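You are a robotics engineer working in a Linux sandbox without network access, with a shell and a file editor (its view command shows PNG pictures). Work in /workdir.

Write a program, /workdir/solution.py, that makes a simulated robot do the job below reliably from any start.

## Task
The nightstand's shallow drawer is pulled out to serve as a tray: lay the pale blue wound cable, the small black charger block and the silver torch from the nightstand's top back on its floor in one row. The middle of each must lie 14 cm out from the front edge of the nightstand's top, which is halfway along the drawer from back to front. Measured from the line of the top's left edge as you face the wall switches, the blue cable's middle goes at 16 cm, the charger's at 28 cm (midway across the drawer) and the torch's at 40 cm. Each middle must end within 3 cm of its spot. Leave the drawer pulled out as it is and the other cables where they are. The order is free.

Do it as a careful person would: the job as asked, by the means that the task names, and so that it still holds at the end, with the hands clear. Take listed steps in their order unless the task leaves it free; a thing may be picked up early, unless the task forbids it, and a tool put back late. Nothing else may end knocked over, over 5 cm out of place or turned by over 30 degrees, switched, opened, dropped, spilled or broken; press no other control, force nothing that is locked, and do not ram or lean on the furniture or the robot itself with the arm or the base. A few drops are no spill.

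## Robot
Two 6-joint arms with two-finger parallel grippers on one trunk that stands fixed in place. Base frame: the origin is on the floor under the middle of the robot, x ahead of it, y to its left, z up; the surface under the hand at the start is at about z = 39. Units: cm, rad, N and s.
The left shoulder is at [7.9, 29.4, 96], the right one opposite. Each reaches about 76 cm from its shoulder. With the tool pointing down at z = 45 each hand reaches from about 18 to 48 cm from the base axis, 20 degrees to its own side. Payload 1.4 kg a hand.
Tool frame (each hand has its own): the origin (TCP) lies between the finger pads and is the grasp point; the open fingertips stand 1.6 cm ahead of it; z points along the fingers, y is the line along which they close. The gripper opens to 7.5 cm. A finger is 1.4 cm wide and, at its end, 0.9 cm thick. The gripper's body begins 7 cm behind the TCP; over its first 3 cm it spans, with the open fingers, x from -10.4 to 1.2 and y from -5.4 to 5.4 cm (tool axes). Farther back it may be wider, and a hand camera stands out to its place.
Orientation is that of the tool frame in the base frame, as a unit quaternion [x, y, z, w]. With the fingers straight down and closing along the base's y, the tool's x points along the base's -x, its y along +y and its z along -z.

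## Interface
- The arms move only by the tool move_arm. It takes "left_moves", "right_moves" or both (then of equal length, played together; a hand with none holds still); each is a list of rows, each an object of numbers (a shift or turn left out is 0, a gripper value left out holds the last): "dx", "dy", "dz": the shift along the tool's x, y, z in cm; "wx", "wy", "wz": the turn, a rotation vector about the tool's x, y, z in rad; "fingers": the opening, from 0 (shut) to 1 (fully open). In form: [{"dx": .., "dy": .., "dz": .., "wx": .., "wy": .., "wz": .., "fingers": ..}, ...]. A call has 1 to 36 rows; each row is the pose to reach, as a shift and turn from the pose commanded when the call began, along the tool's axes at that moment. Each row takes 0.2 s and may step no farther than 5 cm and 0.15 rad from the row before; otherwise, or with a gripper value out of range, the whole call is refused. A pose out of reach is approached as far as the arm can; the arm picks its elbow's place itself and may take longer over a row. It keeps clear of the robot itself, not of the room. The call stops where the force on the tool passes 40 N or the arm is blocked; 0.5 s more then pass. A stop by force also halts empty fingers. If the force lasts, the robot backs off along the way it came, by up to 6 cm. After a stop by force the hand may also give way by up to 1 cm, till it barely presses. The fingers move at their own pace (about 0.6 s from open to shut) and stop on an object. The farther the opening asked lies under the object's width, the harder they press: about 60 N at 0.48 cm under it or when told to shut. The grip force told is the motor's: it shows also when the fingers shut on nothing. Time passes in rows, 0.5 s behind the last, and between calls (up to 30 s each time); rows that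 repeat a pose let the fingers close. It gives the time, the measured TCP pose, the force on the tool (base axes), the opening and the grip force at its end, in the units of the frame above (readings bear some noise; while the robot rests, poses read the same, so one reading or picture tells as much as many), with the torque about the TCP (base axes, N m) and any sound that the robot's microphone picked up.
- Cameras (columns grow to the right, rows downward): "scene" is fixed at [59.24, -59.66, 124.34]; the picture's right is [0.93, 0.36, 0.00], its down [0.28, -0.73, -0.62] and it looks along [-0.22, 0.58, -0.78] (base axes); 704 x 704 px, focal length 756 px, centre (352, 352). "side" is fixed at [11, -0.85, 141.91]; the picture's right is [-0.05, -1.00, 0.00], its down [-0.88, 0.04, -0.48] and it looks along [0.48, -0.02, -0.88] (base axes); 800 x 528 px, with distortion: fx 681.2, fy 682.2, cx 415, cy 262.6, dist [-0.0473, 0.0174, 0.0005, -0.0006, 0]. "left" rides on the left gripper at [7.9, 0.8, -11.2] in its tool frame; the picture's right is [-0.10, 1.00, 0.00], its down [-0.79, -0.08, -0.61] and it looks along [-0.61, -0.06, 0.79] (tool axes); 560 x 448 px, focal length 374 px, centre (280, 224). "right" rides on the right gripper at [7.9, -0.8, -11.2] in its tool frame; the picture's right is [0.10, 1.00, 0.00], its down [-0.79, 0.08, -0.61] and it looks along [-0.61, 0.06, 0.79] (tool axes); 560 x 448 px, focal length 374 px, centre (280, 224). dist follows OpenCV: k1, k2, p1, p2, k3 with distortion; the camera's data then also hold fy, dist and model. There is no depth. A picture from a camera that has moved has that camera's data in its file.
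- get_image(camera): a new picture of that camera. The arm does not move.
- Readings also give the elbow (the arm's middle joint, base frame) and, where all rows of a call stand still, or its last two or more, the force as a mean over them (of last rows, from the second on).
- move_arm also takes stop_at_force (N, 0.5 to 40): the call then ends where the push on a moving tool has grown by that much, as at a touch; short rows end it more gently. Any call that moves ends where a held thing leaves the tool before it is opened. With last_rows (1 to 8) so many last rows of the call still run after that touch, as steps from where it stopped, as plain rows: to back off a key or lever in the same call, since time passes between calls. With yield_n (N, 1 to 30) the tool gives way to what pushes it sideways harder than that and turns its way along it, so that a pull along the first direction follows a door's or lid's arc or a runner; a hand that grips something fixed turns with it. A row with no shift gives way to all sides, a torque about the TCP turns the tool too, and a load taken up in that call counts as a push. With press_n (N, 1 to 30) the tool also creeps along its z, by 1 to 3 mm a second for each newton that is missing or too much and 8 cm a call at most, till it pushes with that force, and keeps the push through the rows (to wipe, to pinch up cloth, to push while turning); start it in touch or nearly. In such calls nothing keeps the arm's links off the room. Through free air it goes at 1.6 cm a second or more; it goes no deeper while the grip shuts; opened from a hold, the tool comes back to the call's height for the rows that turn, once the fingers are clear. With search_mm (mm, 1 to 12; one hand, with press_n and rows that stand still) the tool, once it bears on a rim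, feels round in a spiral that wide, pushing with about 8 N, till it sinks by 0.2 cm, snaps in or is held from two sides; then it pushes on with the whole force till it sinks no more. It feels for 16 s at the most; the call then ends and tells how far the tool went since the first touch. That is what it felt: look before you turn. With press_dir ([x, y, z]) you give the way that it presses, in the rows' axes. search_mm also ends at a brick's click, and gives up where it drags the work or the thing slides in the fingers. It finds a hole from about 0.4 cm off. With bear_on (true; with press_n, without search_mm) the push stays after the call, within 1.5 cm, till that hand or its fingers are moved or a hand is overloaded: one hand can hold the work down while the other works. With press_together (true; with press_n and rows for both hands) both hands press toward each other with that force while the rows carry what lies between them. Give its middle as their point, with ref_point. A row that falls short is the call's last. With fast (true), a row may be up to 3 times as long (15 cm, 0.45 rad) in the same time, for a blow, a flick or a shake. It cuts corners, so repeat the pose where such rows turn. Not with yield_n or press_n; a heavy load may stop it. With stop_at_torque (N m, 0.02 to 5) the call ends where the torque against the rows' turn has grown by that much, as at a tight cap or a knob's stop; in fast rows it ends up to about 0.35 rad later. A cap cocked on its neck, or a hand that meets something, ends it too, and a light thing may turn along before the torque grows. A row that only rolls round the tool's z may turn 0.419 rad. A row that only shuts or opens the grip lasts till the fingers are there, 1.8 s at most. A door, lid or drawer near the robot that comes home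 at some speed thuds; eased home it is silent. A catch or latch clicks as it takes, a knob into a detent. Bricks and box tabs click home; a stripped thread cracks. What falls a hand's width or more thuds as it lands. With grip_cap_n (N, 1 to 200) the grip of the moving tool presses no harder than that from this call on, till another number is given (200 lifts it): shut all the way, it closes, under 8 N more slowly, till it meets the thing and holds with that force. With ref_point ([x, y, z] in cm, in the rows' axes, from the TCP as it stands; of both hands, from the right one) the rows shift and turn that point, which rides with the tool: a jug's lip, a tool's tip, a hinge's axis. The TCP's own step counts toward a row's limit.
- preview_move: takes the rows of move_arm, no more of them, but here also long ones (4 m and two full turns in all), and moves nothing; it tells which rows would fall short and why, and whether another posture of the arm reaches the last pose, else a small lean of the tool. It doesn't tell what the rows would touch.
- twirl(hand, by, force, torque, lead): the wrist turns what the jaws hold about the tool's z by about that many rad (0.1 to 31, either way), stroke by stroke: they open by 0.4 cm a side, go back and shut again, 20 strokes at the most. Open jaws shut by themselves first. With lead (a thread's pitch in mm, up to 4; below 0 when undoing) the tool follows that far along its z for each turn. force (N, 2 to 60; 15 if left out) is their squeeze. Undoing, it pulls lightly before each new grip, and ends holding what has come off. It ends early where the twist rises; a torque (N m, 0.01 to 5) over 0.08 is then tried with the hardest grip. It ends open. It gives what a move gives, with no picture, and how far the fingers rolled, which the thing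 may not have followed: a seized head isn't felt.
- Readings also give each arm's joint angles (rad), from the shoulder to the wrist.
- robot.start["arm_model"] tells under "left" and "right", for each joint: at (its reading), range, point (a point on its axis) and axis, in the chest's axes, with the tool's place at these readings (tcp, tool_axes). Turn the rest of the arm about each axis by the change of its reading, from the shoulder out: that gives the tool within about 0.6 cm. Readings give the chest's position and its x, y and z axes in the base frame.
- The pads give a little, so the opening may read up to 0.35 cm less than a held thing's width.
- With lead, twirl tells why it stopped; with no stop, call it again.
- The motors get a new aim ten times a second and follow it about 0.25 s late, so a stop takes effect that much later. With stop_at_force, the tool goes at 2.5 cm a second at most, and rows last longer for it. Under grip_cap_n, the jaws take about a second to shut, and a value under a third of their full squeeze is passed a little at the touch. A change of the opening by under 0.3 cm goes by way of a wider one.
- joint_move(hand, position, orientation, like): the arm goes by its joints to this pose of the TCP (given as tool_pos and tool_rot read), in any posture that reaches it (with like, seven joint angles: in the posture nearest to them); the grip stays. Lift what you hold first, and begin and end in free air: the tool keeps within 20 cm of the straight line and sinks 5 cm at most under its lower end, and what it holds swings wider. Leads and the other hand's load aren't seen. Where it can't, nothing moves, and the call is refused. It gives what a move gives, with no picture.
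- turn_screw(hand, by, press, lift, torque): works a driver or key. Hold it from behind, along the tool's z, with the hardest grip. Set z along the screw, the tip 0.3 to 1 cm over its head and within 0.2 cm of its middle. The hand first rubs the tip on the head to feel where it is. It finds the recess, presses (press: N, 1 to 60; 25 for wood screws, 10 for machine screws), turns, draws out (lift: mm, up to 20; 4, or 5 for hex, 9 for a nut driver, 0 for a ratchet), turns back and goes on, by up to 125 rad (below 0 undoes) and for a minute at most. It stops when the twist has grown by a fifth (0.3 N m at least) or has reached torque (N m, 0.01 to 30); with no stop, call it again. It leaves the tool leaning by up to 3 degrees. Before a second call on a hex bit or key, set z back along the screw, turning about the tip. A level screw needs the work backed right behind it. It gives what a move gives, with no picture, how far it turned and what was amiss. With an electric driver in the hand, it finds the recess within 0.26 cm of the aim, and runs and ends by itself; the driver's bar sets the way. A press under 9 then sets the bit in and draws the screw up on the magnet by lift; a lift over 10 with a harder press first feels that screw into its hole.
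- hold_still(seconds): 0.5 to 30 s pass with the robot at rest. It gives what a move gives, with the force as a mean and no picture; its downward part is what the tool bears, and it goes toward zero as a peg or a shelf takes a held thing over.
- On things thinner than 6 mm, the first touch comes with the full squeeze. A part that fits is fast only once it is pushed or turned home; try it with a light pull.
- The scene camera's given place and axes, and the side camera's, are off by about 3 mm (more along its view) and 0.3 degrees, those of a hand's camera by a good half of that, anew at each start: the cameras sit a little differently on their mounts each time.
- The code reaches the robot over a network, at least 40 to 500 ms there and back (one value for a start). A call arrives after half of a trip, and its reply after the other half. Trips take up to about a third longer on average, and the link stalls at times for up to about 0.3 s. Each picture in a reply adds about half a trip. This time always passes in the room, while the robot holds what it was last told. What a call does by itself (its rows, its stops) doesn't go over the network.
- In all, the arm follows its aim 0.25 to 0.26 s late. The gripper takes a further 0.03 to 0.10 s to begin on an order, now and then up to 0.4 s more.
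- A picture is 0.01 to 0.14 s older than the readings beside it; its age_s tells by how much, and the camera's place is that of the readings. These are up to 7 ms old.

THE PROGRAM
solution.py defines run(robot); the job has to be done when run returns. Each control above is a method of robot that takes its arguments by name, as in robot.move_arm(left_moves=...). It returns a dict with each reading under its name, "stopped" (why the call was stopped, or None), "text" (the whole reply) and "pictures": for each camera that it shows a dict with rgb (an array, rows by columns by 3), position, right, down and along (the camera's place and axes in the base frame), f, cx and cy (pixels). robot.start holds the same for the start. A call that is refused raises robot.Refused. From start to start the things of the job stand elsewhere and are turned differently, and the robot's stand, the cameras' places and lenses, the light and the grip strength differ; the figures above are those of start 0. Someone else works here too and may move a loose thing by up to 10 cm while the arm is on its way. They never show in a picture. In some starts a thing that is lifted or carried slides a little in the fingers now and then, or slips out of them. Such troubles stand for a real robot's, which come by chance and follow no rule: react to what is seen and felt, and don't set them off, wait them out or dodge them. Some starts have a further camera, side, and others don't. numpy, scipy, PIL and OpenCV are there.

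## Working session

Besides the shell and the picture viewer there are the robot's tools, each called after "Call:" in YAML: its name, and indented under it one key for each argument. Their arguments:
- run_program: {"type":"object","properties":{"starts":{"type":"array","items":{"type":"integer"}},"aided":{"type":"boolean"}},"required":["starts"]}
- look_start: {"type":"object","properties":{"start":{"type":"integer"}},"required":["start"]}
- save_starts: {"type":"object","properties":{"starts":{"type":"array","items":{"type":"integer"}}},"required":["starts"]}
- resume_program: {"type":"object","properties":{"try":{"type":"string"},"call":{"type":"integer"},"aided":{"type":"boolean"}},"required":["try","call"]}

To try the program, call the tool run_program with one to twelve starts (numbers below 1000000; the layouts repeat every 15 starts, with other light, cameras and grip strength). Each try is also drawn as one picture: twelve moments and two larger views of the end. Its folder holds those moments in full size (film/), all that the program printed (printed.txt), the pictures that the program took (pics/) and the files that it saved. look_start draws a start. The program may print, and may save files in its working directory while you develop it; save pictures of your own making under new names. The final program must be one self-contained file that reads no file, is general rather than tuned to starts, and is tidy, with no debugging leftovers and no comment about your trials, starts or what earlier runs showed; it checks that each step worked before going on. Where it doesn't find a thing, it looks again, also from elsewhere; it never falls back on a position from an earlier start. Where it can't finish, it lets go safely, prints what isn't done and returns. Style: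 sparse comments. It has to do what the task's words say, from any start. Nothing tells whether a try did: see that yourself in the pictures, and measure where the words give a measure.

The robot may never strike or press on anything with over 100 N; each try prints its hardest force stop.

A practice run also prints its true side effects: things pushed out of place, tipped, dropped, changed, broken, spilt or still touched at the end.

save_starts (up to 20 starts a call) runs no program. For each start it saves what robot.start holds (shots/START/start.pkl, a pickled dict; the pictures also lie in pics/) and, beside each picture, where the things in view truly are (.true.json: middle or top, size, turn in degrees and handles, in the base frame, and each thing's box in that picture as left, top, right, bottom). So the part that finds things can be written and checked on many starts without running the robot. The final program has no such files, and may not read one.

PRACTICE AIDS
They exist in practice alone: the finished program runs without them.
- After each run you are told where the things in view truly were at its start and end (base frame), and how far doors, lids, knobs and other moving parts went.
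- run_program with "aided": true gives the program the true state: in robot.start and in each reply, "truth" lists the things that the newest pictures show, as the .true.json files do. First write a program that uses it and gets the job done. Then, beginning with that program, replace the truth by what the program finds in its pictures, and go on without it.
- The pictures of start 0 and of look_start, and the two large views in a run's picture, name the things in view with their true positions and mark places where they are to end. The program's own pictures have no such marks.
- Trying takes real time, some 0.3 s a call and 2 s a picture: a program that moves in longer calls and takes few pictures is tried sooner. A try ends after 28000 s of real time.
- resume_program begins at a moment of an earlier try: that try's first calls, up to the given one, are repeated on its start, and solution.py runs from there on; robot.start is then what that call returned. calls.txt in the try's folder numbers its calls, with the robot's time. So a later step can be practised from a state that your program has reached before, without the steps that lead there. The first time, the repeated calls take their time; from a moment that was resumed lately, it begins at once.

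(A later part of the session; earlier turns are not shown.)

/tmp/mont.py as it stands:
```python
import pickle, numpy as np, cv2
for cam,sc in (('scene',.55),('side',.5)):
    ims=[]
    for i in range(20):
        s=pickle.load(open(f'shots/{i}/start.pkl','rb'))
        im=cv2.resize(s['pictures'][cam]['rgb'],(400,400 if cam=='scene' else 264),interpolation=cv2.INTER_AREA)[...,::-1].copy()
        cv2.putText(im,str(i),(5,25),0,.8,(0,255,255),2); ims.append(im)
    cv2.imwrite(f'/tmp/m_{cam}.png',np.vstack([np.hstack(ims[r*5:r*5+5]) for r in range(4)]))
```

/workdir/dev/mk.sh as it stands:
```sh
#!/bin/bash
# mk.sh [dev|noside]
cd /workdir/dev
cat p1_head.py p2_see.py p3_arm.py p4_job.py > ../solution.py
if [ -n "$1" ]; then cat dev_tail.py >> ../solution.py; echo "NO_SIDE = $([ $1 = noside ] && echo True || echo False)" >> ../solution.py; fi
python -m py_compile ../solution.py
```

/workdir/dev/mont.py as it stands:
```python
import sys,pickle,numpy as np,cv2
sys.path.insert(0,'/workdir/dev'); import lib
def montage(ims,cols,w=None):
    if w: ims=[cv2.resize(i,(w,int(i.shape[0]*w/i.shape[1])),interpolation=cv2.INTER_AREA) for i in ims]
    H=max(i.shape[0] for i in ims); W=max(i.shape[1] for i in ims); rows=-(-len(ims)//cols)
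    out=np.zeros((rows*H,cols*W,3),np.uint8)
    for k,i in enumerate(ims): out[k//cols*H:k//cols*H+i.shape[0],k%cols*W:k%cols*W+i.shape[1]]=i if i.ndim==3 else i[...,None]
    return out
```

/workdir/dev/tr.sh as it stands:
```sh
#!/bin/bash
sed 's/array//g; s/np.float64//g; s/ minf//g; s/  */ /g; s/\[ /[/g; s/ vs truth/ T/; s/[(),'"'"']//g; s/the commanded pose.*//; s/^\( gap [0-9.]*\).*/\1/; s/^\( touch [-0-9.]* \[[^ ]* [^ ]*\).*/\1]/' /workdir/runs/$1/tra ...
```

Call:
run_program:
  starts: [130004,130019,130034,130049,130064,130079,130094,130109]
  aided: true

```text
start 130004: the program ran to its end; ended at 348 s after 199 calls; force stops 0; side effects: none; picture: runs/065_start130004/film.png
truly, at the start (base frame, cm): charger middle [61.7, 7.0, 53.1], turned -90.0 degrees; nightstand drawer top [43.0, 0.1, 39.0], turned -90.0 degrees; torch middle [67.7, -22.6, 54.2], turned 0.0 degrees; wound cable middle [60.5, 15.8, 52.9], turned -83.0 degrees; wound cable middle [65.4, -7.1, 53.4], turned -139.0 degrees; wound cable middle [51.8, -17.9, 40.1], turned -90.0 degrees; small plug middle [66.8, 0.4, 52.3], turned 123.0 degrees; nightstand drawer middle [45.0, 0.1, 41.9], slid to 30.0 (shut 0.0, open 30.0); nightstand drawer ring middle [25.8, 0.1, 43.5], turned to 0.0 degrees (shut 0.0, open 100.0); wide plug middle [78.3, -13.2, 52.4], turned -171.0 degrees
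truly, at the end (base frame, cm): charger middle [43.0, 0.6, 40.1], turned -152.0 degrees; nightstand drawer top [43.0, 0.1, 39.0], turned -90.0 degrees; torch middle [44.2, -10.8, 41.2], turned 36.0 degrees; wound cable middle [43.6, 12.1, 39.9], turned 20.0 degrees; handset cord middle [17.2, -63.3, 55.9]
truly, parts that move: nightstand drawer slides from 0 (shut) to 300 (open) mm: 300 at the start, 299.7 to 300 on the way, 299.7 at the end; nightstand drawer ring turns from 0 (shut) to 100 (open) degrees: 0 at the start, 0 to 0 on the way, 0 at the end
Done: the torch lies 1.6 cm from its spot.
Done: the cable lies 0.6 cm from its spot.
Done: the charger lies 0.7 cm from its spot.

start 130019: the program ran to its end; ended at 354 s after 200 calls; force stops 0; side effects: none; picture: runs/065_start130019/film.png
truly, at the start (base frame, cm): charger middle [61.7, 7.0, 53.1], turned -90.0 degrees; nightstand drawer top [43.0, 0.0, 39.0], turned -90.0 degrees; torch middle [67.7, -22.6, 54.2], turned 0.0 degrees; wound cable middle [60.5, 15.8, 52.9], turned -83.0 degrees; small plug middle [66.8, 0.3, 52.3], turned 123.0 degrees; nightstand drawer middle [45.0, 0.0, 41.9], slid to 30.0 (shut 0.0, open 30.0); nightstand drawer ring middle [25.8, 0.0, 43.5], turned to 0.0 degrees (shut 0.0, open 100.0); wound cable middle [65.4, -7.1, 53.4], turned -139.0 degrees
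truly, at the end (base frame, cm): charger middle [43.2, 0.1, 40.1], turned -150.0 degrees; nightstand drawer top [43.1, 0.0, 39.0], turned -90.0 degrees; torch middle [43.7, -11.5, 41.2], turned 31.0 degrees; wound cable middle [43.7, 12.7, 39.9], turned 11.0 degrees; handset cord middle [17.2, -63.3, 55.9]; star key middle [37.3, -63.4, 58.5], slid to -0.0 (shut 0.0, open 0.2); zero key middle [37.3, -65.6, 58.5], slid to -0.0 (shut 0.0, open 0.2)
truly, parts that move: nightstand drawer slides from 0 (shut) to 300 (open) mm: 300 at the start, 299 to 300 on the way, 299 at the end; nightstand drawer ring turns from 0 (shut) to 100 (open) degrees: 0 at the start, 0 to 0 on the way, 0 at the end; star key slides from 0 (shut) to 2 (open) mm: -0 at the start, -0 to -0 on the way, -0 at the end; zero key slides from 0 (shut) to 2 (open) mm: -0 at the start, -0 to -0 on the way, -0 at the end; hall light switch turns from -4 (shut) to 4 (open) degrees: 4.5 at the start, 4.5 to 4.5 on the way, 4.5 at the end; hash key slides from 0 (shut) to 2 (open) mm: -0 at the start, -0 to -0 on the way, -0 at the end
The torch does not lie as the survey showed.
The right arm was stopped: stopped in row 2 (right hand): the held thing left the tool; the commanded pose is now the measured one
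Done: the torch lies 0.9 cm from its spot.
Done: the cable lies 1.1 cm from its spot.
Done: the charger lies 0.4 cm from its spot.

start 130034: the program ran to its end; ended at 260 s after 162 calls; force stops 0; side effects: none; picture: runs/065_start130034/film.png
truly, at the start (base frame, cm): charger middle [61.7, 7.0, 53.1], turned -90.0 degrees; nightstand drawer top [43.0, 0.0, 39.0], turned -90.0 degrees; torch middle [67.7, -22.6, 54.2], turned 0.0 degrees; wound cable middle [60.5, 15.8, 52.9], turned -83.0 degrees; wound cable middle [51.8, -17.9, 40.1], turned -90.0 degrees; wound cable middle [65.4, -7.1, 53.4], turned -139.0 degrees; nightstand drawer middle [45.0, 0.0, 41.9], slid to 30.0 (shut 0.0, open 30.0); small plug middle [66.8, 0.3, 52.3], turned 123.0 degrees; handset middle [41.4, -57.7, 60.6], turned -90.0 degrees
truly, at the end (base frame, cm): charger middle [43.2, 0.2, 40.1], turned -141.0 degrees; nightstand drawer top [43.1, 0.0, 39.0], turned -90.0 degrees; torch middle [44.1, -11.4, 41.2], turned 36.0 degrees; wound cable middle [43.7, 12.8, 39.9], turned 18.0 degrees; handset cord middle [17.2, -63.3, 55.9]; star key middle [37.3, -63.4, 58.5], slid to -0.0 (shut 0.0, open 0.2); zero key middle [37.3, -65.6, 58.5], slid to -0.0 (shut 0.0, open 0.2)
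truly, parts that move: nightstand drawer slides from 0 (shut) to 300 (open) mm: 300 at the start, 298.9 to 300 on the way, 298.9 at the end; star key slides from 0 (shut) to 2 (open) mm: -0 at the start, -0 to -0 on the way, -0 at the end; zero key slides from 0 (shut) to 2 (open) mm: -0 at the start, -0 to -0 on the way, -0 at the end; one key slides from 0 (shut) to 2 (open) mm: -0 at the start, -0 to -0 on the way, -0 at the end; hash key slides from 0 (shut) to 2 (open) mm: -0 at the start, -0 to -0 on the way, -0 at the end
Done: the torch lies 1.4 cm from its spot.
Done: the cable lies 1.0 cm from its spot.
Done: the charger lies 0.5 cm from its spot.

start 130049: the program ran to its end; ended at 209 s after 126 calls; force stops 0; side effects: none; picture: runs/065_start130049/film.png
truly, at the start (base frame, cm): charger middle [61.7, 7.0, 53.1], turned -90.0 degrees; nightstand drawer top [43.0, 0.0, 39.0], turned -90.0 degrees; torch middle [67.7, -22.6, 54.2], turned 0.0 degrees; wound cable middle [60.5, 15.8, 52.9], turned -83.0 degrees; wound cable middle [65.4, -7.1, 53.4], turned -139.0 degrees; nightstand drawer middle [45.0, 0.0, 41.9], slid to 30.0 (shut 0.0, open 30.0); wound cable middle [51.8, -17.9, 40.1], turned -90.0 degrees
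truly, at the end (base frame, cm): charger middle [43.0, 0.3, 40.1], turned -145.0 degrees; nightstand drawer top [43.0, 0.0, 39.0], turned -90.0 degrees; torch middle [42.8, -10.8, 41.2], turned 53.0 degrees; wound cable middle [43.7, 11.7, 39.9], turned 15.0 degrees; handset cord middle [17.2, -63.3, 55.9]; star key middle [37.3, -63.4, 58.5], slid to -0.0 (shut 0.0, open 0.2); zero key middle [37.3, -65.6, 58.5], slid to -0.0 (shut 0.0, open 0.2)
truly, parts that move: nightstand drawer slides from 0 (shut) to 300 (open) mm: 300 at the start, 299.6 to 300 on the way, 299.7 at the end; star key slides from 0 (shut) to 2 (open) mm: -0 at the start, -0 to -0 on the way, -0 at the end; zero key slides from 0 (shut) to 2 (open) mm: -0 at the start, -0 to -0 on the way, -0 at the end; room light switch turns from -4 (shut) to 4 (open) degrees: 4.5 at the start, 4.5 to 4.5 on the way, 4.5 at the end; one key slides from 0 (shut) to 2 (open) mm: -0 at the start, -0 to -0 on the way, -0 at the end; hash key slides from 0 (shut) to 2 (open) mm: -0 at the start, -0 to -0 on the way, -0 at the end; please clean switch turns from -4 (shut) to 4 (open) degrees: -4.5 at the start, -4.5 to -4.5 on the way, -4.5 at the end; do not disturb switch turns from -4 (shut) to 4 (open) degrees: -4.5 at the start, -4.5 to -4.5 on the way, -4.5 at the end
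The torch does not lie as the survey showed.
Done: the torch lies 1.2 cm from its spot.
Done: the cable lies 0.8 cm from its spot.
Done: the charger lies 0.3 cm from its spot.

start 130064: the program ran to its end; ended at 262 s after 172 calls; force stops 0; side effects: none; picture: runs/065_start130064/film.png
truly, at the start (base frame, cm): charger middle [61.7, 7.0, 53.1], turned -90.0 degrees; nightstand drawer top [43.0, 0.1, 39.0], turned -90.0 degrees; torch middle [67.7, -22.6, 54.2], turned 0.0 degrees; wound cable middle [60.5, 15.8, 52.9], turned -83.0 degrees; wound cable middle [65.4, -7.1, 53.4], turned -139.0 degrees; wound cable middle [51.8, -17.9, 40.1], turned -90.0 degrees; small plug middle [66.8, 0.4, 52.3], turned 123.0 degrees; nightstand drawer middle [45.0, 0.1, 41.9], slid to 30.0 (shut 0.0, open 30.0); handset middle [41.4, -57.7, 60.6], turned -90.0 degrees; wide plug middle [78.3, -13.2, 52.4], turned -171.0 degrees
truly, at the end (base frame, cm): charger middle [43.0, 0.0, 40.1], turned -148.0 degrees; nightstand drawer top [43.1, 0.1, 39.0], turned -90.0 degrees; torch middle [44.5, -11.4, 41.2], turned 36.0 degrees; wound cable middle [43.7, 12.1, 39.9], turned 9.0 degrees; handset cord middle [17.2, -63.3, 55.9]; star key middle [37.3, -63.4, 58.5], slid to -0.0 (shut 0.0, open 0.2); zero key middle [37.3, -65.6, 58.5], slid to -0.0 (shut 0.0, open 0.2)
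truly, parts that move: nightstand drawer slides from 0 (shut) to 300 (open) mm: 300 at the start, 299 to 300 on the way, 299 at the end; star key slides from 0 (shut) to 2 (open) mm: -0 at the start, -0 to -0 on the way, -0 at the end; zero key slides from 0 (shut) to 2 (open) mm: -0 at the start, -0 to -0 on the way, -0 at the end; hash key slides from 0 (shut) to 2 (open) mm: -0 at the start, -0 to -0 on the way, -0 at the end; room light switch turns from -4 (shut) to 4 (open) degrees: 4.5 at the start, 4.5 to 4.5 on the way, 4.5 at the end; one key slides from 0 (shut) to 2 (open) mm: -0 at the start, -0 to -0 on the way, -0 at the end; please clean switch turns from -4 (shut) to 4 (open) degrees: -4.5 at the start, -4.5 to -4.5 on the way, -4.5 at the end; do not disturb switch turns from -4 (shut) to 4 (open) degrees: -4.5 at the start, -4.5 to -4.5 on the way, -4.5 at the end
The charger does not lie as the survey showed.
Done: the torch lies 1.8 cm from its spot.
Done: the cable lies 0.9 cm from its spot.
Done: the charger lies 0.4 cm from its spot.

start 130079: the program ran to its end; ended at 311 s after 200 calls; force stops 0; side effects: none; picture: runs/065_start130079/film.png
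truly, at the start (base frame, cm): charger middle [61.7, 7.0, 53.1], turned -90.0 degrees; nightstand drawer top [43.0, 0.0, 39.0], turned -90.0 degrees; torch middle [67.7, -22.6, 54.2], turned 0.0 degrees; wound cable middle [60.5, 15.8, 52.9], turned -83.0 degrees; small plug middle [66.8, 0.3, 52.3], turned 123.0 degrees; wound cable middle [65.4, -7.1, 53.4], turned -139.0 degrees; nightstand drawer middle [45.0, 0.0, 41.9], slid to 30.0 (shut 0.0, open 30.0)
truly, at the end (base frame, cm): charger middle [43.4, 0.4, 40.1], turned -148.0 degrees; nightstand drawer top [43.0, 0.0, 39.0], turned -90.0 degrees; torch middle [43.9, -10.9, 41.2], turned 35.0 degrees; wound cable middle [43.8, 13.0, 39.9], turned 17.0 degrees; handset cord middle [17.2, -63.3, 55.9]
truly, parts that move: nightstand drawer slides from 0 (shut) to 300 (open) mm: 300 at the start, 299.8 to 300 on the way, 299.9 at the end; nightstand drawer ring turns from 0 (shut) to 100 (open) degrees: 0 at the start, 0 to 0 on the way, 0 at the end
Done: the torch lies 1.5 cm from its spot.
Done: the cable lies 1.1 cm from its spot.
Done: the charger lies 0.6 cm from its spot.

start 130094: the program ran to its end; ended at 307 s after 160 calls; force stops 0; side effects: none; picture: runs/065_start130094/film.png
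truly, at the start (base frame, cm): charger middle [61.7, 7.0, 53.1], turned -90.0 degrees; nightstand drawer top [43.0, 0.0, 39.0], turned -90.0 degrees; torch middle [67.7, -22.6, 54.2], turned 0.0 degrees; wound cable middle [60.5, 15.8, 52.9], turned -83.0 degrees; wound cable middle [65.4, -7.1, 53.4], turned -139.0 degrees; nightstand drawer middle [45.0, 0.0, 41.9], slid to 30.0 (shut 0.0, open 30.0); small plug middle [66.8, 0.3, 52.3], turned 123.0 degrees; wound cable middle [51.8, -17.9, 40.1], turned -90.0 degrees
truly, at the end (base frame, cm): charger middle [43.1, -0.1, 40.1], turned -151.0 degrees; nightstand drawer top [43.2, 0.0, 39.0], turned -90.0 degrees; torch middle [44.2, -11.4, 41.2], turned 30.0 degrees; wound cable middle [43.5, 12.3, 39.9], turned 16.0 degrees; handset cord middle [17.2, -63.3, 55.9]
truly, parts that move: nightstand drawer slides from 0 (shut) to 300 (open) mm: 300 at the start, 298.5 to 300 on the way, 298.5 at the end; window bed lamp switch turns from -4 (shut) to 4 (open) degrees: -4.5 at the start, -4.5 to -4.5 on the way, -4.5 at the end; wall bed lamp switch turns from -4 (shut) to 4 (open) degrees: -4.5 at the start, -4.5 to -4.5 on the way, -4.5 at the end; please clean switch turns from -4 (shut) to 4 (open) degrees: -4.5 at the start, -4.5 to -4.5 on the way, -4.5 at the end; hall light switch turns from -4 (shut) to 4 (open) degrees: 4.5 at the start, 4.5 to 4.5 on the way, 4.5 at the end; room light switch turns from -4 (shut) to 4 (open) degrees: 4.5 at the start, 4.5 to 4.5 on the way, 4.5 at the end
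Done: the torch lies 1.2 cm from its spot.
Done: the cable lies 0.4 cm from its spot.
Done: the charger lies 0.2 cm from its spot.

start 130109: the program ran to its end; ended at 311 s after 181 calls; force stops 0; side effects: none; picture: runs/065_start130109/film.png
truly, at the start (base frame, cm): charger middle [61.7, 7.0, 53.1], turned -90.0 degrees; nightstand drawer top [43.0, 0.0, 39.0], turned -90.0 degrees; torch middle [67.7, -22.6, 54.2], turned 0.0 degrees; wound cable middle [60.5, 15.8, 52.9], turned -83.0 degrees; nightstand drawer ring middle [25.8, 0.0, 43.5], turned to 0.0 degrees (shut 0.0, open 100.0); nightstand drawer middle [45.0, 0.0, 41.9], slid to 30.0 (shut 0.0, open 30.0); small plug middle [66.8, 0.3, 52.3], turned 123.0 degrees; wound cable middle [65.4, -7.1, 53.4], turned -139.0 degrees
truly, at the end (base frame, cm): charger middle [43.2, 0.1, 40.1], turned -150.0 degrees; nightstand drawer top [43.0, 0.0, 39.0], turned -90.0 degrees; torch middle [43.8, -11.4, 41.2], turned 31.0 degrees; wound cable middle [43.0, 12.2, 39.9], turned -122.0 degrees; handset cord middle [17.2, -63.3, 55.9]; star key middle [37.3, -63.4, 58.5], slid to -0.0 (shut 0.0, open 0.2); zero key middle [37.3, -65.6, 58.5], slid to -0.0 (shut 0.0, open 0.2)
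truly, parts that move: nightstand drawer ring turns from 0 (shut) to 100 (open) degrees: 0 at the start, 0 to 0 on the way, 0 at the end; nightstand drawer slides from 0 (shut) to 300 (open) mm: 300 at the start, 299.8 to 300 on the way, 299.8 at the end; star key slides from 0 (shut) to 2 (open) mm: -0 at the start, -0 to -0 on the way, -0 at the end; zero key slides from 0 (shut) to 2 (open) mm: -0 at the start, -0 to -0 on the way, -0 at the end; one key slides from 0 (shut) to 2 (open) mm: -0 at the start, -0 to -0 on the way, -0 at the end; hash key slides from 0 (shut) to 2 (open) mm: -0 at the start, -0 to -0 on the way, -0 at the end; hall light switch turns from -4 (shut) to 4 (open) degrees: 4.5 at the start, 4.5 to 4.5 on the way, 4.5 at the end; room light switch turns from -4 (shut) to 4 (open) degrees: 4.5 at the start, 4.5 to 4.5 on the way, 4.5 at the end
The fingers got no firm hold of the cable.
Done: the torch lies 1.3 cm from its spot.
Done: the cable lies 0.3 cm from its spot.
Done: the charger lies 0.4 cm from its spot.
```

```bash
cd /workdir/dev; n=0; m=0; for d in ../runs/*_start*/pics ../shots/*/pics; do [ -f $d/000_scene.png ] || continue; n=$((n+1)); [ -f $d/000_side.png ] || { m=$((m+1)); echo $d; }; done | tail -5; ./mk.sh noside
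```

```text
(no output)
```

Call:
run_program:
  starts: [135000,135001,135002,135006,135010,135014]
  aided: true

```text
start 135000: the program ran to its end; ended at 416 s after 236 calls; force stops 0; side effects: none; picture: runs/066_start135000/film.png
truly, at the start (base frame, cm): charger middle [51.7, 2.0, 53.1], turned -90.0 degrees; nightstand drawer top [33.0, -5.0, 39.0], turned -90.0 degrees; torch middle [64.0, -24.7, 54.2], turned 0.0 degrees; wound cable middle [53.5, 9.7, 52.9], turned -86.0 degrees; wound cable middle [55.4, -12.1, 53.4], turned -139.0 degrees; small plug middle [56.8, -4.6, 52.3], turned 123.0 degrees; wide plug middle [68.3, -18.2, 52.4], turned -171.0 degrees; wound cable middle [41.8, -22.9, 40.1], turned -90.0 degrees; nightstand drawer middle [35.0, -5.0, 41.9], slid to 30.0 (shut 0.0, open 30.0)
truly, at the end (base frame, cm): charger middle [33.5, -4.2, 40.1], turned -172.0 degrees; nightstand drawer top [33.1, -5.0, 39.0], turned -90.0 degrees; torch middle [33.3, -16.7, 41.2], turned 29.0 degrees; wound cable middle [34.4, 7.3, 39.9], turned 28.0 degrees; handset cord middle [7.2, -68.3, 55.9]; star key middle [27.3, -68.4, 58.5], slid to -0.0 (shut 0.0, open 0.2); zero key middle [27.3, -70.6, 58.5], slid to -0.0 (shut 0.0, open 0.2); hash key middle [27.3, -72.8, 58.5], slid to -0.0 (shut 0.0, open 0.2); handset middle [31.4, -62.7, 60.6], turned -90.0 degrees; seven key middle [29.7, -68.4, 58.5], slid to -0.0 (shut 0.0, open 0.2); eight key middle [29.7, -70.6, 58.5], slid to -0.0 (shut 0.0, open 0.2); nine key middle [29.7, -72.8, 58.5], slid to -0.0 (shut 0.0, open 0.2); four key middle [32.1, -68.4, 58.5], slid to -0.0 (shut 0.0, open 0.2); five key middle [32.1, -70.6, 58.5], slid to -0.0 (shut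 0.0, open 0.2); telephone middle [31.5, -67.5, 57.1], turned -90.0 degrees; six key middle [32.1, -72.8, 58.5], slid to -0.0 (shut 0.0, open 0.2)
truly, parts that move: nightstand drawer slides from 0 (shut) to 300 (open) mm: 300 at the start, 299.4 to 300 on the way, 299.4 at the end; star key slides from 0 (shut) to 2 (open) mm: -0 at the start, -0 to -0 on the way, -0 at the end; zero key slides from 0 (shut) to 2 (open) mm: -0 at the start, -0 to -0 on the way, -0 at the end; hash key slides from 0 (shut) to 2 (open) mm: -0 at the start, -0 to -0 on the way, -0 at the end; seven key slides from 0 (shut) to 2 (open) mm: -0 at the start, -0 to -0 on the way, -0 at the end; eight key slides from 0 (shut) to 2 (open) mm: -0 at the start, -0 to -0 on the way, -0 at the end; nine key slides from 0 (shut) to 2 (open) mm: -0 at the start, -0 to -0 on the way, -0 at the end; four key slides from 0 (shut) to 2 (open) mm: -0 at the start, -0 to -0 on the way, -0 at the end
Done: the torch lies 0.4 cm from its spot.
Done: the cable lies 1.3 cm from its spot.
Done: the charger lies 1.1 cm from its spot.

start 135001: the program ran to its end; ended at 546 s after 303 calls; force stops 0; side effects: none; picture: runs/066_start135001/film.png
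truly, at the start (base frame, cm): charger middle [51.7, 7.0, 53.1], turned -90.0 degrees; nightstand drawer top [33.0, 0.0, 39.0], turned -90.0 degrees; torch middle [63.4, -23.1, 54.2], turned 0.0 degrees; wound cable middle [50.1, 16.4, 52.9], turned 13.0 degrees; small plug middle [56.8, 0.4, 52.3], turned 123.0 degrees; wound cable middle [55.4, -7.1, 53.4], turned -139.0 degrees; wound cable middle [41.8, -17.9, 40.1], turned -90.0 degrees; nightstand drawer middle [35.0, 0.0, 41.9], slid to 30.0 (shut 0.0, open 30.0); charging cable middle [75.0, 2.9, 52.3]; wide plug middle [68.3, -13.2, 52.4], turned -171.0 degrees
truly, at the end (base frame, cm): charger middle [33.4, 1.2, 40.1], turned -128.0 degrees; nightstand drawer top [33.0, 0.0, 39.0], turned -90.0 degrees; torch middle [33.7, -12.2, 41.2], turned 47.0 degrees; wound cable middle [33.0, 12.6, 39.9], turned 8.0 degrees; handset cord middle [7.2, -63.3, 55.9]; star key middle [27.3, -63.4, 58.5], slid to -0.0 (shut 0.0, open 0.2); zero key middle [27.3, -65.6, 58.5], slid to -0.0 (shut 0.0, open 0.2); hash key middle [27.3, -67.8, 58.5], slid to -0.0 (shut 0.0, open 0.2); handset middle [31.4, -57.7, 60.6], turned -90.0 degrees; telephone middle [31.5, -62.5, 57.1], turned -90.0 degrees
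truly, parts that move: nightstand drawer slides from 0 (shut) to 300 (open) mm: 300 at the start, 299.9 to 300 on the way, 300 at the end; star key slides from 0 (shut) to 2 (open) mm: -0 at the start, -0 to -0 on the way, -0 at the end; night light switch turns from -4 (shut) to 4 (open) degrees: -4.5 at the start, -4.5 to -4.5 on the way, -4.5 at the end; window bed lamp switch turns from -4 (shut) to 4 (open) degrees: -4.5 at the start, -4.5 to -4.5 on the way, -4.5 at the end; wall bed lamp switch turns from -4 (shut) to 4 (open) degrees: -4.5 at the start, -4.5 to -4.5 on the way, -4.5 at the end; room light switch turns from -4 (shut) to 4 (open) degrees: 4.5 at the start, 4.5 to 4.5 on the way, 4.5 at the end; nightstand drawer ring turns from 0 (shut) to 100 (open) degrees: 0 at the start, 0 to 0 on the way, 0 at the end; do not disturb switch turns from -4 (shut) to 4 (open) degrees: -4.5 at the start, -4.5 to -4.5 on the way, -4.5 at the end
The torch does not lie as the survey showed.
The right arm was stopped: stopped in row 4 (right hand): the held thing left the tool; the commanded pose is now the measured one
The fingers got no firm hold of the torch.
Done: the torch lies 0.6 cm from its spot.
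Done: the cable lies 0.7 cm from its spot.
Done: the charger lies 1.6 cm from its spot.

start 135002: the program ran to its end; ended at 407 s after 235 calls; force stops 0; side effects: none; picture: runs/066_start135002/film.png
truly, at the start (base frame, cm): charger middle [51.7, 12.0, 53.1], turned -90.0 degrees; nightstand drawer top [33.0, 5.1, 39.0], turned -90.0 degrees; torch middle [65.5, -19.4, 54.2], turned 0.0 degrees; wound cable middle [52.8, 21.5, 52.9], turned -135.0 degrees; wound cable middle [55.4, -2.1, 53.4], turned -139.0 degrees; small plug middle [56.8, 5.4, 52.3], turned 123.0 degrees; wound cable middle [41.8, -12.9, 40.1], turned -90.0 degrees; nightstand drawer middle [35.0, 5.1, 41.9], slid to 30.0 (shut 0.0, open 30.0); wide plug middle [68.3, -8.2, 52.4], turned -171.0 degrees
truly, at the end (base frame, cm): charger middle [33.8, 5.6, 40.1], turned -118.0 degrees; nightstand drawer top [33.0, 5.1, 39.0], turned -90.0 degrees; torch middle [34.3, -6.2, 41.2], turned 27.0 degrees; wound cable middle [33.3, 17.9, 39.9], turned -149.0 degrees; handset cord middle [7.2, -58.3, 55.9]; zero key middle [27.3, -60.6, 58.5], slid to -0.0 (shut 0.0, open 0.2); hash key middle [27.3, -62.8, 58.5], slid to -0.0 (shut 0.0, open 0.2); star key middle [27.3, -58.4, 58.5], slid to -0.0 (shut 0.0, open 0.2); eight key middle [29.7, -60.6, 58.5], slid to -0.0 (shut 0.0, open 0.2); nine key middle [29.7, -62.8, 58.5], slid to -0.0 (shut 0.0, open 0.2); seven key middle [29.7, -58.4, 58.5], slid to -0.0 (shut 0.0, open 0.2); handset middle [31.4, -52.7, 60.6], turned -90.0 degrees; five key middle [32.1, -60.6, 58.5], slid to -0.0 (shut 0.0, open 0.2); six key middle [32.1, -62.8, 58.5], slid to -0.0 (shut 0.0, open 0.2); four key middle [32.1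, -58.4, 58.5], slid to -0.0 (shut 0.0, open 0.2); telephone middle [31.5, -57.5, 57.1], turned -90.0 degrees
truly, parts that move: nightstand drawer slides from 0 (shut) to 300 (open) mm: 300 at the start, 300 to 300 on the way, 300 at the end; zero key slides from 0 (shut) to 2 (open) mm: -0 at the start, -0 to -0 on the way, -0 at the end; hash key slides from 0 (shut) to 2 (open) mm: -0 at the start, -0 to -0 on the way, -0 at the end; star key slides from 0 (shut) to 2 (open) mm: -0 at the start, -0 to -0 on the way, -0 at the end; eight key slides from 0 (shut) to 2 (open) mm: -0 at the start, -0 to -0 on the way, -0 at the end; nine key slides from 0 (shut) to 2 (open) mm: -0 at the start, -0 to -0 on the way, -0 at the end; seven key slides from 0 (shut) to 2 (open) mm: -0 at the start, -0 to -0 on the way, -0 at the end; five key slides from 0 (shut) to 2 (open) mm: -0 at the start, -0 to -0 on the way, -0 at the end
Done: the torch lies 1.2 cm from its spot.
Done: the cable lies 0.6 cm from its spot.
Done: the charger lies 1.0 cm from its spot.

start 135006: the program ran to its end; ended at 1625 s after 998 calls; force stops 0; side effects: hank was pushed out of place; picture: runs/066_start135006/film.png
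truly, at the start (base frame, cm): charger middle [56.7, 2.0, 53.1], turned -90.0 degrees; nightstand drawer top [38.0, -5.0, 39.0], turned -90.0 degrees; torch middle [67.4, -30.6, 54.2], turned 0.0 degrees; wound cable middle [58.7, 12.4, 52.9], turned 166.0 degrees; wound cable middle [60.4, -12.1, 53.4], turned -139.0 degrees; small plug middle [61.8, -4.7, 52.3], turned 123.0 degrees; wound cable middle [46.8, -22.9, 40.1], turned -90.0 degrees; nightstand drawer middle [40.0, -5.0, 41.9], slid to 30.0 (shut 0.0, open 30.0); wide plug middle [73.3, -18.2, 52.4], turned -171.0 degrees; telephone line middle [66.9, -52.9, 54.4]; nightstand drawer ring middle [20.8, -5.0, 43.5], turned to 0.0 degrees (shut 0.0, open 100.0)
truly, at the end (base frame, cm): charger middle [38.2, -5.3, 40.1], turned 161.0 degrees; nightstand drawer top [38.2, -5.0, 39.0], turned -90.0 degrees; torch middle [38.9, -18.4, 41.2], turned 44.0 degrees; wound cable middle [38.0, 6.6, 39.9], turned -130.0 degrees; handset cord middle [12.2, -68.3, 55.9]; hash key middle [32.3, -72.8, 58.5], slid to -0.0 (shut 0.0, open 0.2); handset middle [36.4, -62.7, 60.6], turned -90.0 degrees
truly, parts that move: nightstand drawer slides from 0 (shut) to 300 (open) mm: 300 at the start, 298.4 to 300 on the way, 298.4 at the end; nightstand drawer ring turns from 0 (shut) to 100 (open) degrees: 0 at the start, 0 to 0 on the way, 0 at the end; night light switch turns from -4 (shut) to 4 (open) degrees: -4.5 at the start, -4.5 to -4.5 on the way, -4.5 at the end; window bed lamp switch turns from -4 (shut) to 4 (open) degrees: -4.5 at the start, -4.5 to -4.5 on the way, -4.5 at the end; wall bed lamp switch turns from -4 (shut) to 4 (open) degrees: -4.5 at the start, -4.5 to -4.5 on the way, -4.5 at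 the end; room light switch turns from -4 (shut) to 4 (open) degrees: 4.5 at the start, 4.5 to 4.5 on the way, 4.5 at the end; hall light switch turns from -4 (shut) to 4 (open) degrees: 4.5 at the start, 4.5 to 4.5 on the way, 4.5 at the end; please clean switch turns from -4 (shut) to 4 (open) degrees: -4.5 at the start, -4.5 to -4.5 on the way, -4.5 at the end
The torch does not lie as the survey showed.
The right arm was stopped: stopped in row 4 (right hand): the held thing left the tool; the commanded pose is now the measured one
The fingers got no firm hold of the torch.
The torch does not lie as the survey showed.
The right arm was stopped: stopped in row 2 (right hand): the held thing left the tool; the commanded pose is now the measured one
The cable does not lie as the survey showed.
Done: the torch lies 0.8 cm from its spot.
Done: the cable lies 0.5 cm from its spot.
Done: the charger lies 0.2 cm from its spot.

start 135010: the program ran to its end; ended at 635 s after 320 calls; force stops 0; side effects: none; picture: runs/066_start135010/film.png
truly, at the start (base frame, cm): charger middle [56.7, 7.0, 53.1], turned -90.0 degrees; nightstand drawer top [38.0, 0.0, 39.0], turned -90.0 degrees; torch middle [69.7, -26.1, 54.2], turned 0.0 degrees; wound cable middle [57.4, 19.6, 52.9], turned -10.0 degrees; wound cable middle [60.4, -7.1, 53.4], turned -139.0 degrees; small plug middle [61.8, 0.3, 52.3], turned 123.0 degrees; nightstand drawer middle [40.0, 0.0, 41.9], slid to 30.0 (shut 0.0, open 30.0); wound cable middle [46.8, -17.9, 40.1], turned -90.0 degrees; handset middle [36.4, -57.7, 60.6], turned -90.0 degrees
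truly, at the end (base frame, cm): charger middle [37.9, 0.1, 40.1], turned -142.0 degrees; nightstand drawer top [38.6, 0.0, 39.0], turned -90.0 degrees; torch middle [37.5, -10.6, 41.2], turned 19.0 degrees; wound cable middle [38.5, 12.8, 39.9], turned 10.0 degrees; handset cord middle [12.2, -63.3, 55.9]; star key middle [32.3, -63.4, 58.5], slid to -0.0 (shut 0.0, open 0.2); zero key middle [32.3, -65.6, 58.5], slid to -0.0 (shut 0.0, open 0.2); hash key middle [32.3, -67.8, 58.5], slid to -0.0 (shut 0.0, open 0.2); seven key middle [34.7, -63.4, 58.5], slid to -0.0 (shut 0.0, open 0.2); eight key middle [34.7, -65.6, 58.5], slid to -0.0 (shut 0.0, open 0.2); nine key middle [34.7, -67.8, 58.5], slid to -0.0 (shut 0.0, open 0.2); handset middle [36.4, -57.7, 60.6], turned -90.0 degrees; four key middle [37.1, -63.4, 58.5], slid to -0.0 (shut 0.0, open 0.2); five key middle [37.1, -65.6, 58.5], slid to -0.0 (shut 0.0, open 0.2)
truly, parts that move: nightstand drawer slides from 0 (shut) to 300 (open) mm: 300 at the start, 293.3 to 300 on the way, 293.5 at the end; star key slides from 0 (shut) to 2 (open) mm: -0 at the start, -0 to -0 on the way, -0 at the end; zero key slides from 0 (shut) to 2 (open) mm: -0 at the start, -0 to -0 on the way, -0 at the end; hash key slides from 0 (shut) to 2 (open) mm: -0 at the start, -0 to -0 on the way, -0 at the end; seven key slides from 0 (shut) to 2 (open) mm: -0 at the start, -0 to -0 on the way, -0 at the end; eight key slides from 0 (shut) to 2 (open) mm: -0 at the start, -0 to -0 on the way, -0 at the end; nine key slides from 0 (shut) to 2 (open) mm: -0 at the start, -0 to -0 on the way, -0 at the end; four key slides from 0 (shut) to 2 (open) mm: -0 at the start, -0 to -0 on the way, -0 at the end
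The torch does not lie as the survey showed.
Done: the torch lies 0.7 cm from its spot.
Done: the cable lies 0.9 cm from its spot.
Done: the charger lies 0.6 cm from its spot.

start 135014: the program ran to its end; ended at 543 s after 301 calls; force stops 0; side effects: none; picture: runs/066_start135014/film.png
truly, at the start (base frame, cm): charger middle [61.7, 7.0, 53.1], turned -90.0 degrees; nightstand drawer top [43.0, 0.0, 39.0], turned -90.0 degrees; torch middle [67.7, -22.6, 54.2], turned 0.0 degrees; wound cable middle [60.5, 15.8, 52.9], turned -83.0 degrees; small plug middle [66.8, 0.3, 52.3], turned 123.0 degrees; nightstand drawer middle [45.0, 0.0, 41.9], slid to 30.0 (shut 0.0, open 30.0); wound cable middle [65.4, -7.1, 53.4], turned -139.0 degrees; nightstand drawer ring middle [25.8, 0.0, 43.5], turned to 0.0 degrees (shut 0.0, open 100.0); wound cable middle [51.8, -17.9, 40.1], turned -90.0 degrees
truly, at the end (base frame, cm): charger middle [43.1, 0.2, 40.1], turned -150.0 degrees; nightstand drawer top [43.0, 0.0, 39.0], turned -90.0 degrees; torch middle [44.0, -10.5, 41.2], turned 29.0 degrees; wound cable middle [43.8, 12.5, 39.9], turned 23.0 degrees; handset cord middle [17.2, -63.3, 55.9]; star key middle [37.3, -63.4, 58.5], slid to -0.0 (shut 0.0, open 0.2); zero key middle [37.3, -65.6, 58.5], slid to -0.0 (shut 0.0, open 0.2)
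truly, parts that move: nightstand drawer slides from 0 (shut) to 300 (open) mm: 300 at the start, 299.9 to 300 on the way, 299.9 at the end; nightstand drawer ring turns from 0 (shut) to 100 (open) degrees: 0 at the start, 0 to 0 on the way, 0 at the end; star key slides from 0 (shut) to 2 (open) mm: -0 at the start, -0 to -0 on the way, -0 at the end; zero key slides from 0 (shut) to 2 (open) mm: -0 at the start, -0 to -0 on the way, -0 at the end; night light switch turns from -4 (shut) to 4 (open) degrees: -4.5 at the start, -4.5 to -4.5 on the way, -4.5 at the end; window bed lamp switch turns from -4 (shut) to 4 (open) degrees: -4.5 at the start, -4.5 to -4.5 on the way, -4.5 at the end; wall bed lamp switch turns from -4 (shut) to 4 (open) degrees: -4.5 at the start, -4.5 to -4.5 on the way, -4.5 at the end; one key slides from 0 (shut) to 2 (open) mm: -0 at the start, -0 to -0 on the way, -0 at the end
The hand met something above the cable.
The fingers got no firm hold of the cable.
Done: the torch lies 1.9 cm from its spot.
Done: the cable lies 1.0 cm from its spot.
Done: the charger lies 0.3 cm from its spot.
```

```bash
cd /workdir/dev; ./tr.sh 066_start135006 | sed 's/cable \[58[^c]*charg[^D]*D.*//; s/ D \[.*//' | grep -v 'plan cable\|plan charger' | cut -c1-300
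```

```text
#5 surveyT torch [66.9 -29.4]-178 e1.2/-178 
 plan torch r [68.3 -29.4 54.2 1.9 48.  -7. ] 6.6 [36.  -18.1 41.2 -48.1] 19
 >> The torch does not lie as the survey showed.
#11 surveyT torch [66.8 -29.5]-178 e1.3/-178 
 plan torch r [68.2 -29.4 54.2 1.9 48.  -7. ] 6.6 [36.  -18.1 41.2 -48.1] 18
 >> The right arm was stopped: stopped in row 4 right hand: the held thing left the tool;  carry 0.0 z 60;
 >> The fingers got no firm hold of the torch. gap 6.56;
#18 surveyT torch [63.3 -9.6]-140 e22.1/-137 
 plan torch r [62.4 -10.4 54.3 40.4 40.  -7. ] 6.6 [36.5 -11.3 41.3 60.4] 20
 >> The torch does not lie as the survey showed.
#24 surveyT torch [63.2 -9.6]-139 e22.2/-136 
 plan torch r [62.3 -10.3 54.3 40.7 40.  -7. ] 6.6 [36.5 -11.3 41.3 60.7] 19
#31 surveyT torch [63.9 -30.9]-5 e1.1/-2 
 plan torch r [62.6 -30.8 54.  -5.3 32.  0. ] 5.8 [39.8 -16.9 41.  24.7] 22
#38 surveyT torch [42. -16.5]22 m5.0 e1.2/-4 
 plan torch r [39.9 -17.4 41.  22.4 20.  0. ] 5.8 [38.9 -17.9 41.  22.4] 22
#45 surveyT torch [41.4 -17. ]22 m4.4 e1.4/-4 
 plan torch r [40.  -17.6 41.5 22.5 20.  -7. ] 6.6 [39.8 -17.8 41.5 32.5] 21
#52 surveyT torch [42.1 -17.1]30 m5.1 e1.3/-3 
 plan torch r [39.2 -18.8 41.4 30.1 8.  -7. ] 5.8 [38.9 -19.6 41.4 50.1] 21
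#59 surveyT torch [41.5 -17.1]50 m4.5 e1.3/-3 
 plan torch r [39.3 -19.7 41.4 50.  8.  -7. ] 5.8 [38.9 -19.6 41.4 50. ] 22
 >> The right arm was stopped: stopped in row 2 right hand: the held thing left the tool;  gap 5.84;
#66 surveyT torch [39. -19.]47 m3.3 e1.3/-2 
 plan torch r [37.4 -20.6 40.9 46.5 -4.  0. ] 5.0 [37.5 -20.  40.9 46.5] 19
#73 surveyT torch [39. -18.2]46 m2.7 e1.7/-4 
 plan torch r [38.1 -19.1 40.9 45.7 4.  0. ] 5.0 [38.1 -19.3 40.9 45.7] 22
#80 surveyT torch [39.2 -18.6]45 m3.2 e1.6/-3 
 plan torch r [36.9 -21.  41.3 44.6 4.  7. ] 5.8 [37.1 -21.  41.3 54.6] 20
#87 surveyT torch [38.9 -18.5]54 m2.9 e1.7/-3 
 plan torch r [37.  -21.2 41.3 53.9 4.  7. ] 5.8 [37.1 -21.  41.3 53.9] 19
#94 surveyT torch [39.8 -18.5]52 m3.5 e1.3/-3 
 plan torch r [37.1 -21.9 41.3 52.5 0.  7. ] 6.6 [36.4 -21.7 41.3 52.5] 21
#101 surveyT torch [38.8 -18.3]51 m2.7 e1.6/-4 
 plan torch r [36.7 -21.  41.9 51.5 4.  14. ] 6.6 [35.2 -19.3 41.9 41.5] 21
#108 surveyT torch [37.6 -17.2]41 m1.0 e1.6/-3 
#115 surveyT torch [37.6 -17.1]41 m0.9 e1.7/-3 cable [36.8 9.4]-134 m1.8 e1.0/-1 charg [56.3 2.5]3 e0.6/3
#122 surveyT torch [37.2 -17.1]42 m0.8 e2.0/-2 cable [36.3 9.6]-137 m2.1 e1.5/-4 charg [36.2 -2. ]-72 m2.5 e1.8/-4
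 >> The cable does not lie as the survey showed.
#128 surveyT torch [37.5 -17.2]41 m1.0 e1.8/-3 cable [36.7 9.6]-134 m2.0 e1.1/-1 charg [36.6 -2. ]-71 m2.4 e1.5/-3
#135 surveyT torch [37.4 -17.1]42 m0.8 e2.0/-2 cable [36.2 9.7]-135 m2.2 e1.6/-2 charg [36.9 -4.2]-111 m0.3 e1.7/-2
#142 surveyT torch [37.4 -17. ]42 m0.8 e2.0/-2 cable [36.7 7.6]-131 m0.5 e1.6/-1 charg [37. -4.2]-113 m0.2 e1.7/-4
 >> Done: the torch lies 0.8 cm from its spot.
 >> Done: the cable lies 0.5 cm from its spot.
 >> Done: the charger lies 0.2 cm from its spot.
```

View /workdir/runs/066_start135006/film.png

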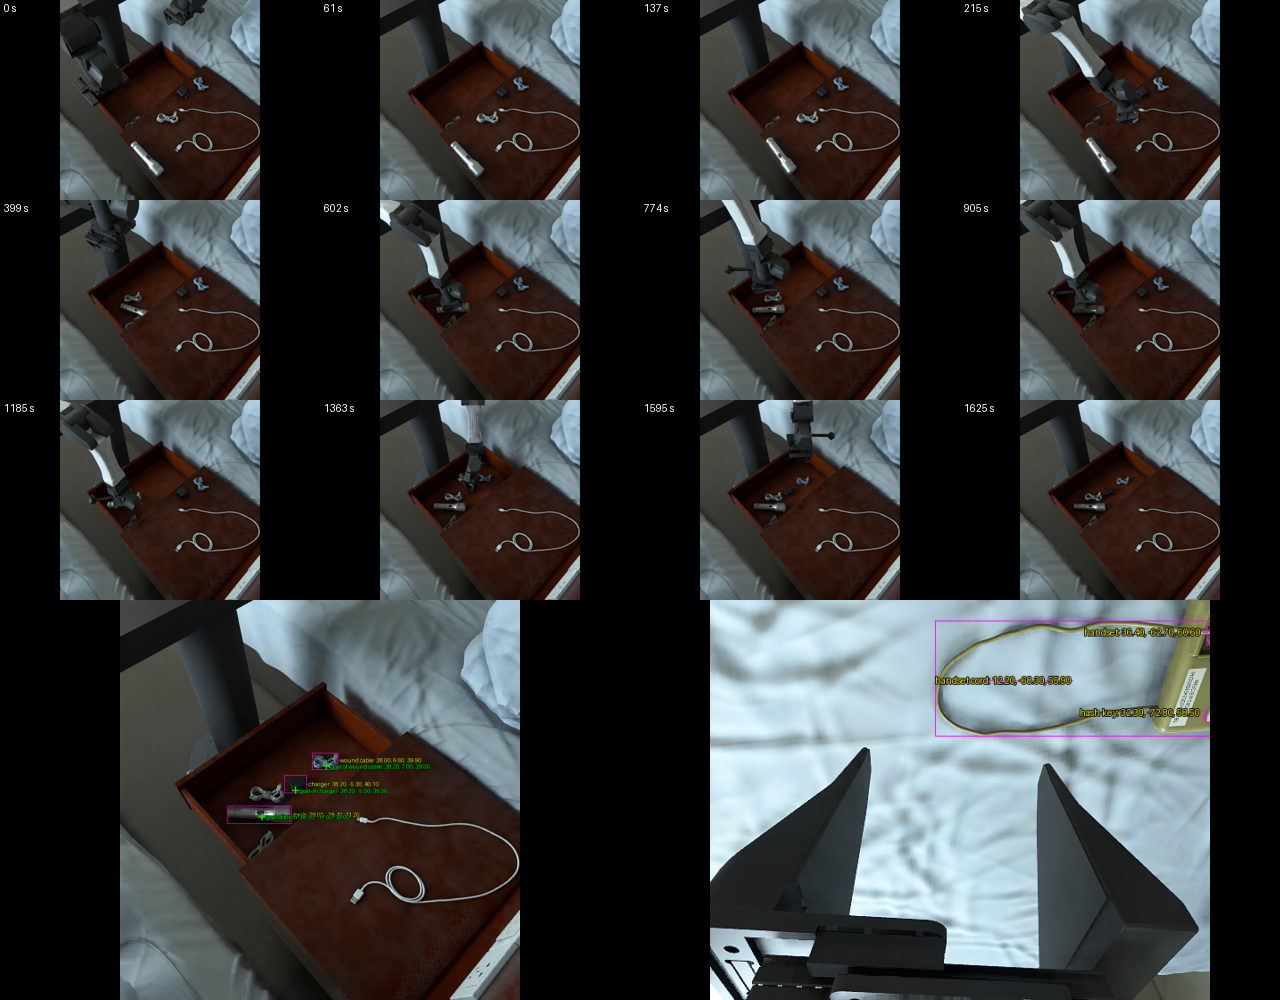

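```bash
cd /workdir/dev; n=0; m=0; for d in ../runs/*_start*/pics ../shots/*/pics; do [ -f $d/000_scene.png ] || continue; n=$((n+1)); [ -f $d/000_side.png ] || m=$((m+1)); done; echo $n $m; cat replay.py; echo ----; cat data.py; echo ---; cat lib.py | head -60; ls -la ../runs/066_start135006 | head; ls ../shots | wc -l; ls ../runs/*/log.pkl | wc -l
```

```text
229 0
import sys, json, glob, numpy as np, cv2
sys.path.insert(0,'/workdir')
import solution as S
from PIL import Image
from types import SimpleNamespace as NS
from scipy.spatial.transform import Rotation as R
def pic(run,n):
    p=json.load(open(f'/workdir/runs/{run}/pics/{n}.json')); p['rgb']=np.array(Image.open(f'/workdir/runs/{run}/pics/{n}.png').convert('RGB')); return p
def handpose(p,hand):
    s=1 if hand=='left' else -1
    A=np.array([[-.1*s,1,0],[-.79,-.08*s,-.61],[-.61,-.06*s,.79]]); B=np.array([p[k] for k in('right','down','along')])
    rot=R.align_vectors(B,A)[0]; pos=np.array(p['position'])-rot.apply([7.9,.8*s,-11.2])
    return np.r_[pos,(rot*S.FINGERS_DOWN.inv()).as_euler('ZYX',degrees=True)*(1,-1,1)]
def view(run,n,gap=7.5):
    p=pic(run,n); cam=n.split('_')[1]
    return S.View(p, NS(pose=handpose(p,cam),gap=gap) if cam in S.HANDS else None)
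def survey(run,names,stand=None):
    vs=[view(run,n) for n in names]; stand=stand or S.find_stand(vs,[]); [v.align(stand) for v in vs]
    return stand,vs,{n:S.find_thing(vs,stand,n,.6) for n in S.FROM_LEFT}
----
import sys,glob,os,pickle,numpy as np,cv2
sys.path.insert(0,'/workdir/dev'); import lib
from mont import montage
np.set_printoptions(precision=2,suppress=True,linewidth=200)
def named(T):
    T=dict(T)
    if 'blue' in T: T['cable']=T.pop('blue')
    return T
def parked():
    for d in sorted(glob.glob('/workdir/runs/007_*')):
        s=int(d.split('start')[1]); yield s,pickle.load(open(d+'/log.pkl','rb')),named(lib.truth(s))
def starts():
    for s in sorted(map(int,os.listdir('/workdir/shots'))): yield s,lib.load(s),named(lib.truth(s))
def tstand(S,T): return S.Frame(np.array([T['floor']['top'][0]+14,T['floor']['top'][1]]),0)
def tplace(S,name,t): return S.Frame(np.array(t['centre'][:2]), t['yaw']+(90 if name=='charger' else 0), 52. if t['centre'][2]>48 else 39.)
def err(S,n,pl,t):
    if pl is None: return [np.nan]*3
    tp=tplace(S,n,t); d=pl.xy-tp.xy
    return [*S.turned(d,-tp.yaw),S.wrap(pl.yaw-tp.yaw)] if pl.z==tp.z else [99,99,0]
class A: 
    def __init__(s,pose,gap=7.5): s.pose,s.gap=pose,gap
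---
import pickle, json, glob, numpy as np, cv2
def load(i): return pickle.load(open(f'/workdir/shots/{i}/start.pkl','rb'))
def truth(i):
    seen={}
    for f in glob.glob(f'/workdir/shots/{i}/pics/*.true.json'):
        for t in json.load(open(f))['things']:
            n=t['name']
            if n=='wound cable': n={7.4:'blue',9.6:'white',10.2:'dark'}[t['size'][0]]
            if n=='nightstand drawer': n='floor' if 'top' in t else 'drawer'
            seen[n]=t
    return seen
def project(p,P):
    P=np.asarray(P,float)-p['position']
    z=P@p['along']; x=P@p['right']/z; y=P@p['down']/z
    if 'dist' in p:
        k1,k2,p1,p2,k3=p['dist']; r=x*x+y*y; g=1+r*(k1+r*(k2+r*k3))
        x,y=x*g+2*p1*x*y+p2*(r+2*x*x), y*g+p1*(r+2*y*y)+2*p2*x*y
    return np.stack([p['f']*x+p['cx'],p.get('fy',p['f'])*y+p['cy']],-1)
def rect(p,z,x0,x1,y0,y1,s=10):
    xs=x1-(np.arange(int((x1-x0)*s))+.5)/s; ys=y1-(np.arange(int((y1-y0)*s))+.5)/s
    X,Y=np.meshgrid(xs,ys,indexing='ij')
    uv=project(p,np.stack([X,Y,np.full_like(X,z)],-1)).astype(np.float32)-.5
    return cv2.remap(p['rgb'],uv[...,0],uv[...,1],cv2.INTER_CUBIC)
def gam(im,g=.6): return (255*(im/255.)**g).astype(np.uint8)
def save(n,im): cv2.imwrite(n,np.ascontiguousarray(im[...,::-1]) if im.ndim==3 else im)
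total 120928
drwxr-xr-x   4 agent agent      4096 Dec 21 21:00 .
drwxr-xr-x 244 agent agent     12288 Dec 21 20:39 ..
-rw-r--r--   1 agent agent     21587 Jan  1  1970 calls.txt
drwxr-xr-x   2 agent agent      4096 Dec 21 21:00 film
-rw-r--r--   1 agent agent   1126460 Jan  1  1970 film.png
-rw-r--r--   1 agent agent 122563567 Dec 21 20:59 log.pkl
drwxr-xr-x   2 agent agent     12288 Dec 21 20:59 pics
-rw-r--r--   1 agent agent       571 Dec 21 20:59 printed.txt
-rw-r--r--   1 agent agent     54519 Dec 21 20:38 solution.py
100
121
```

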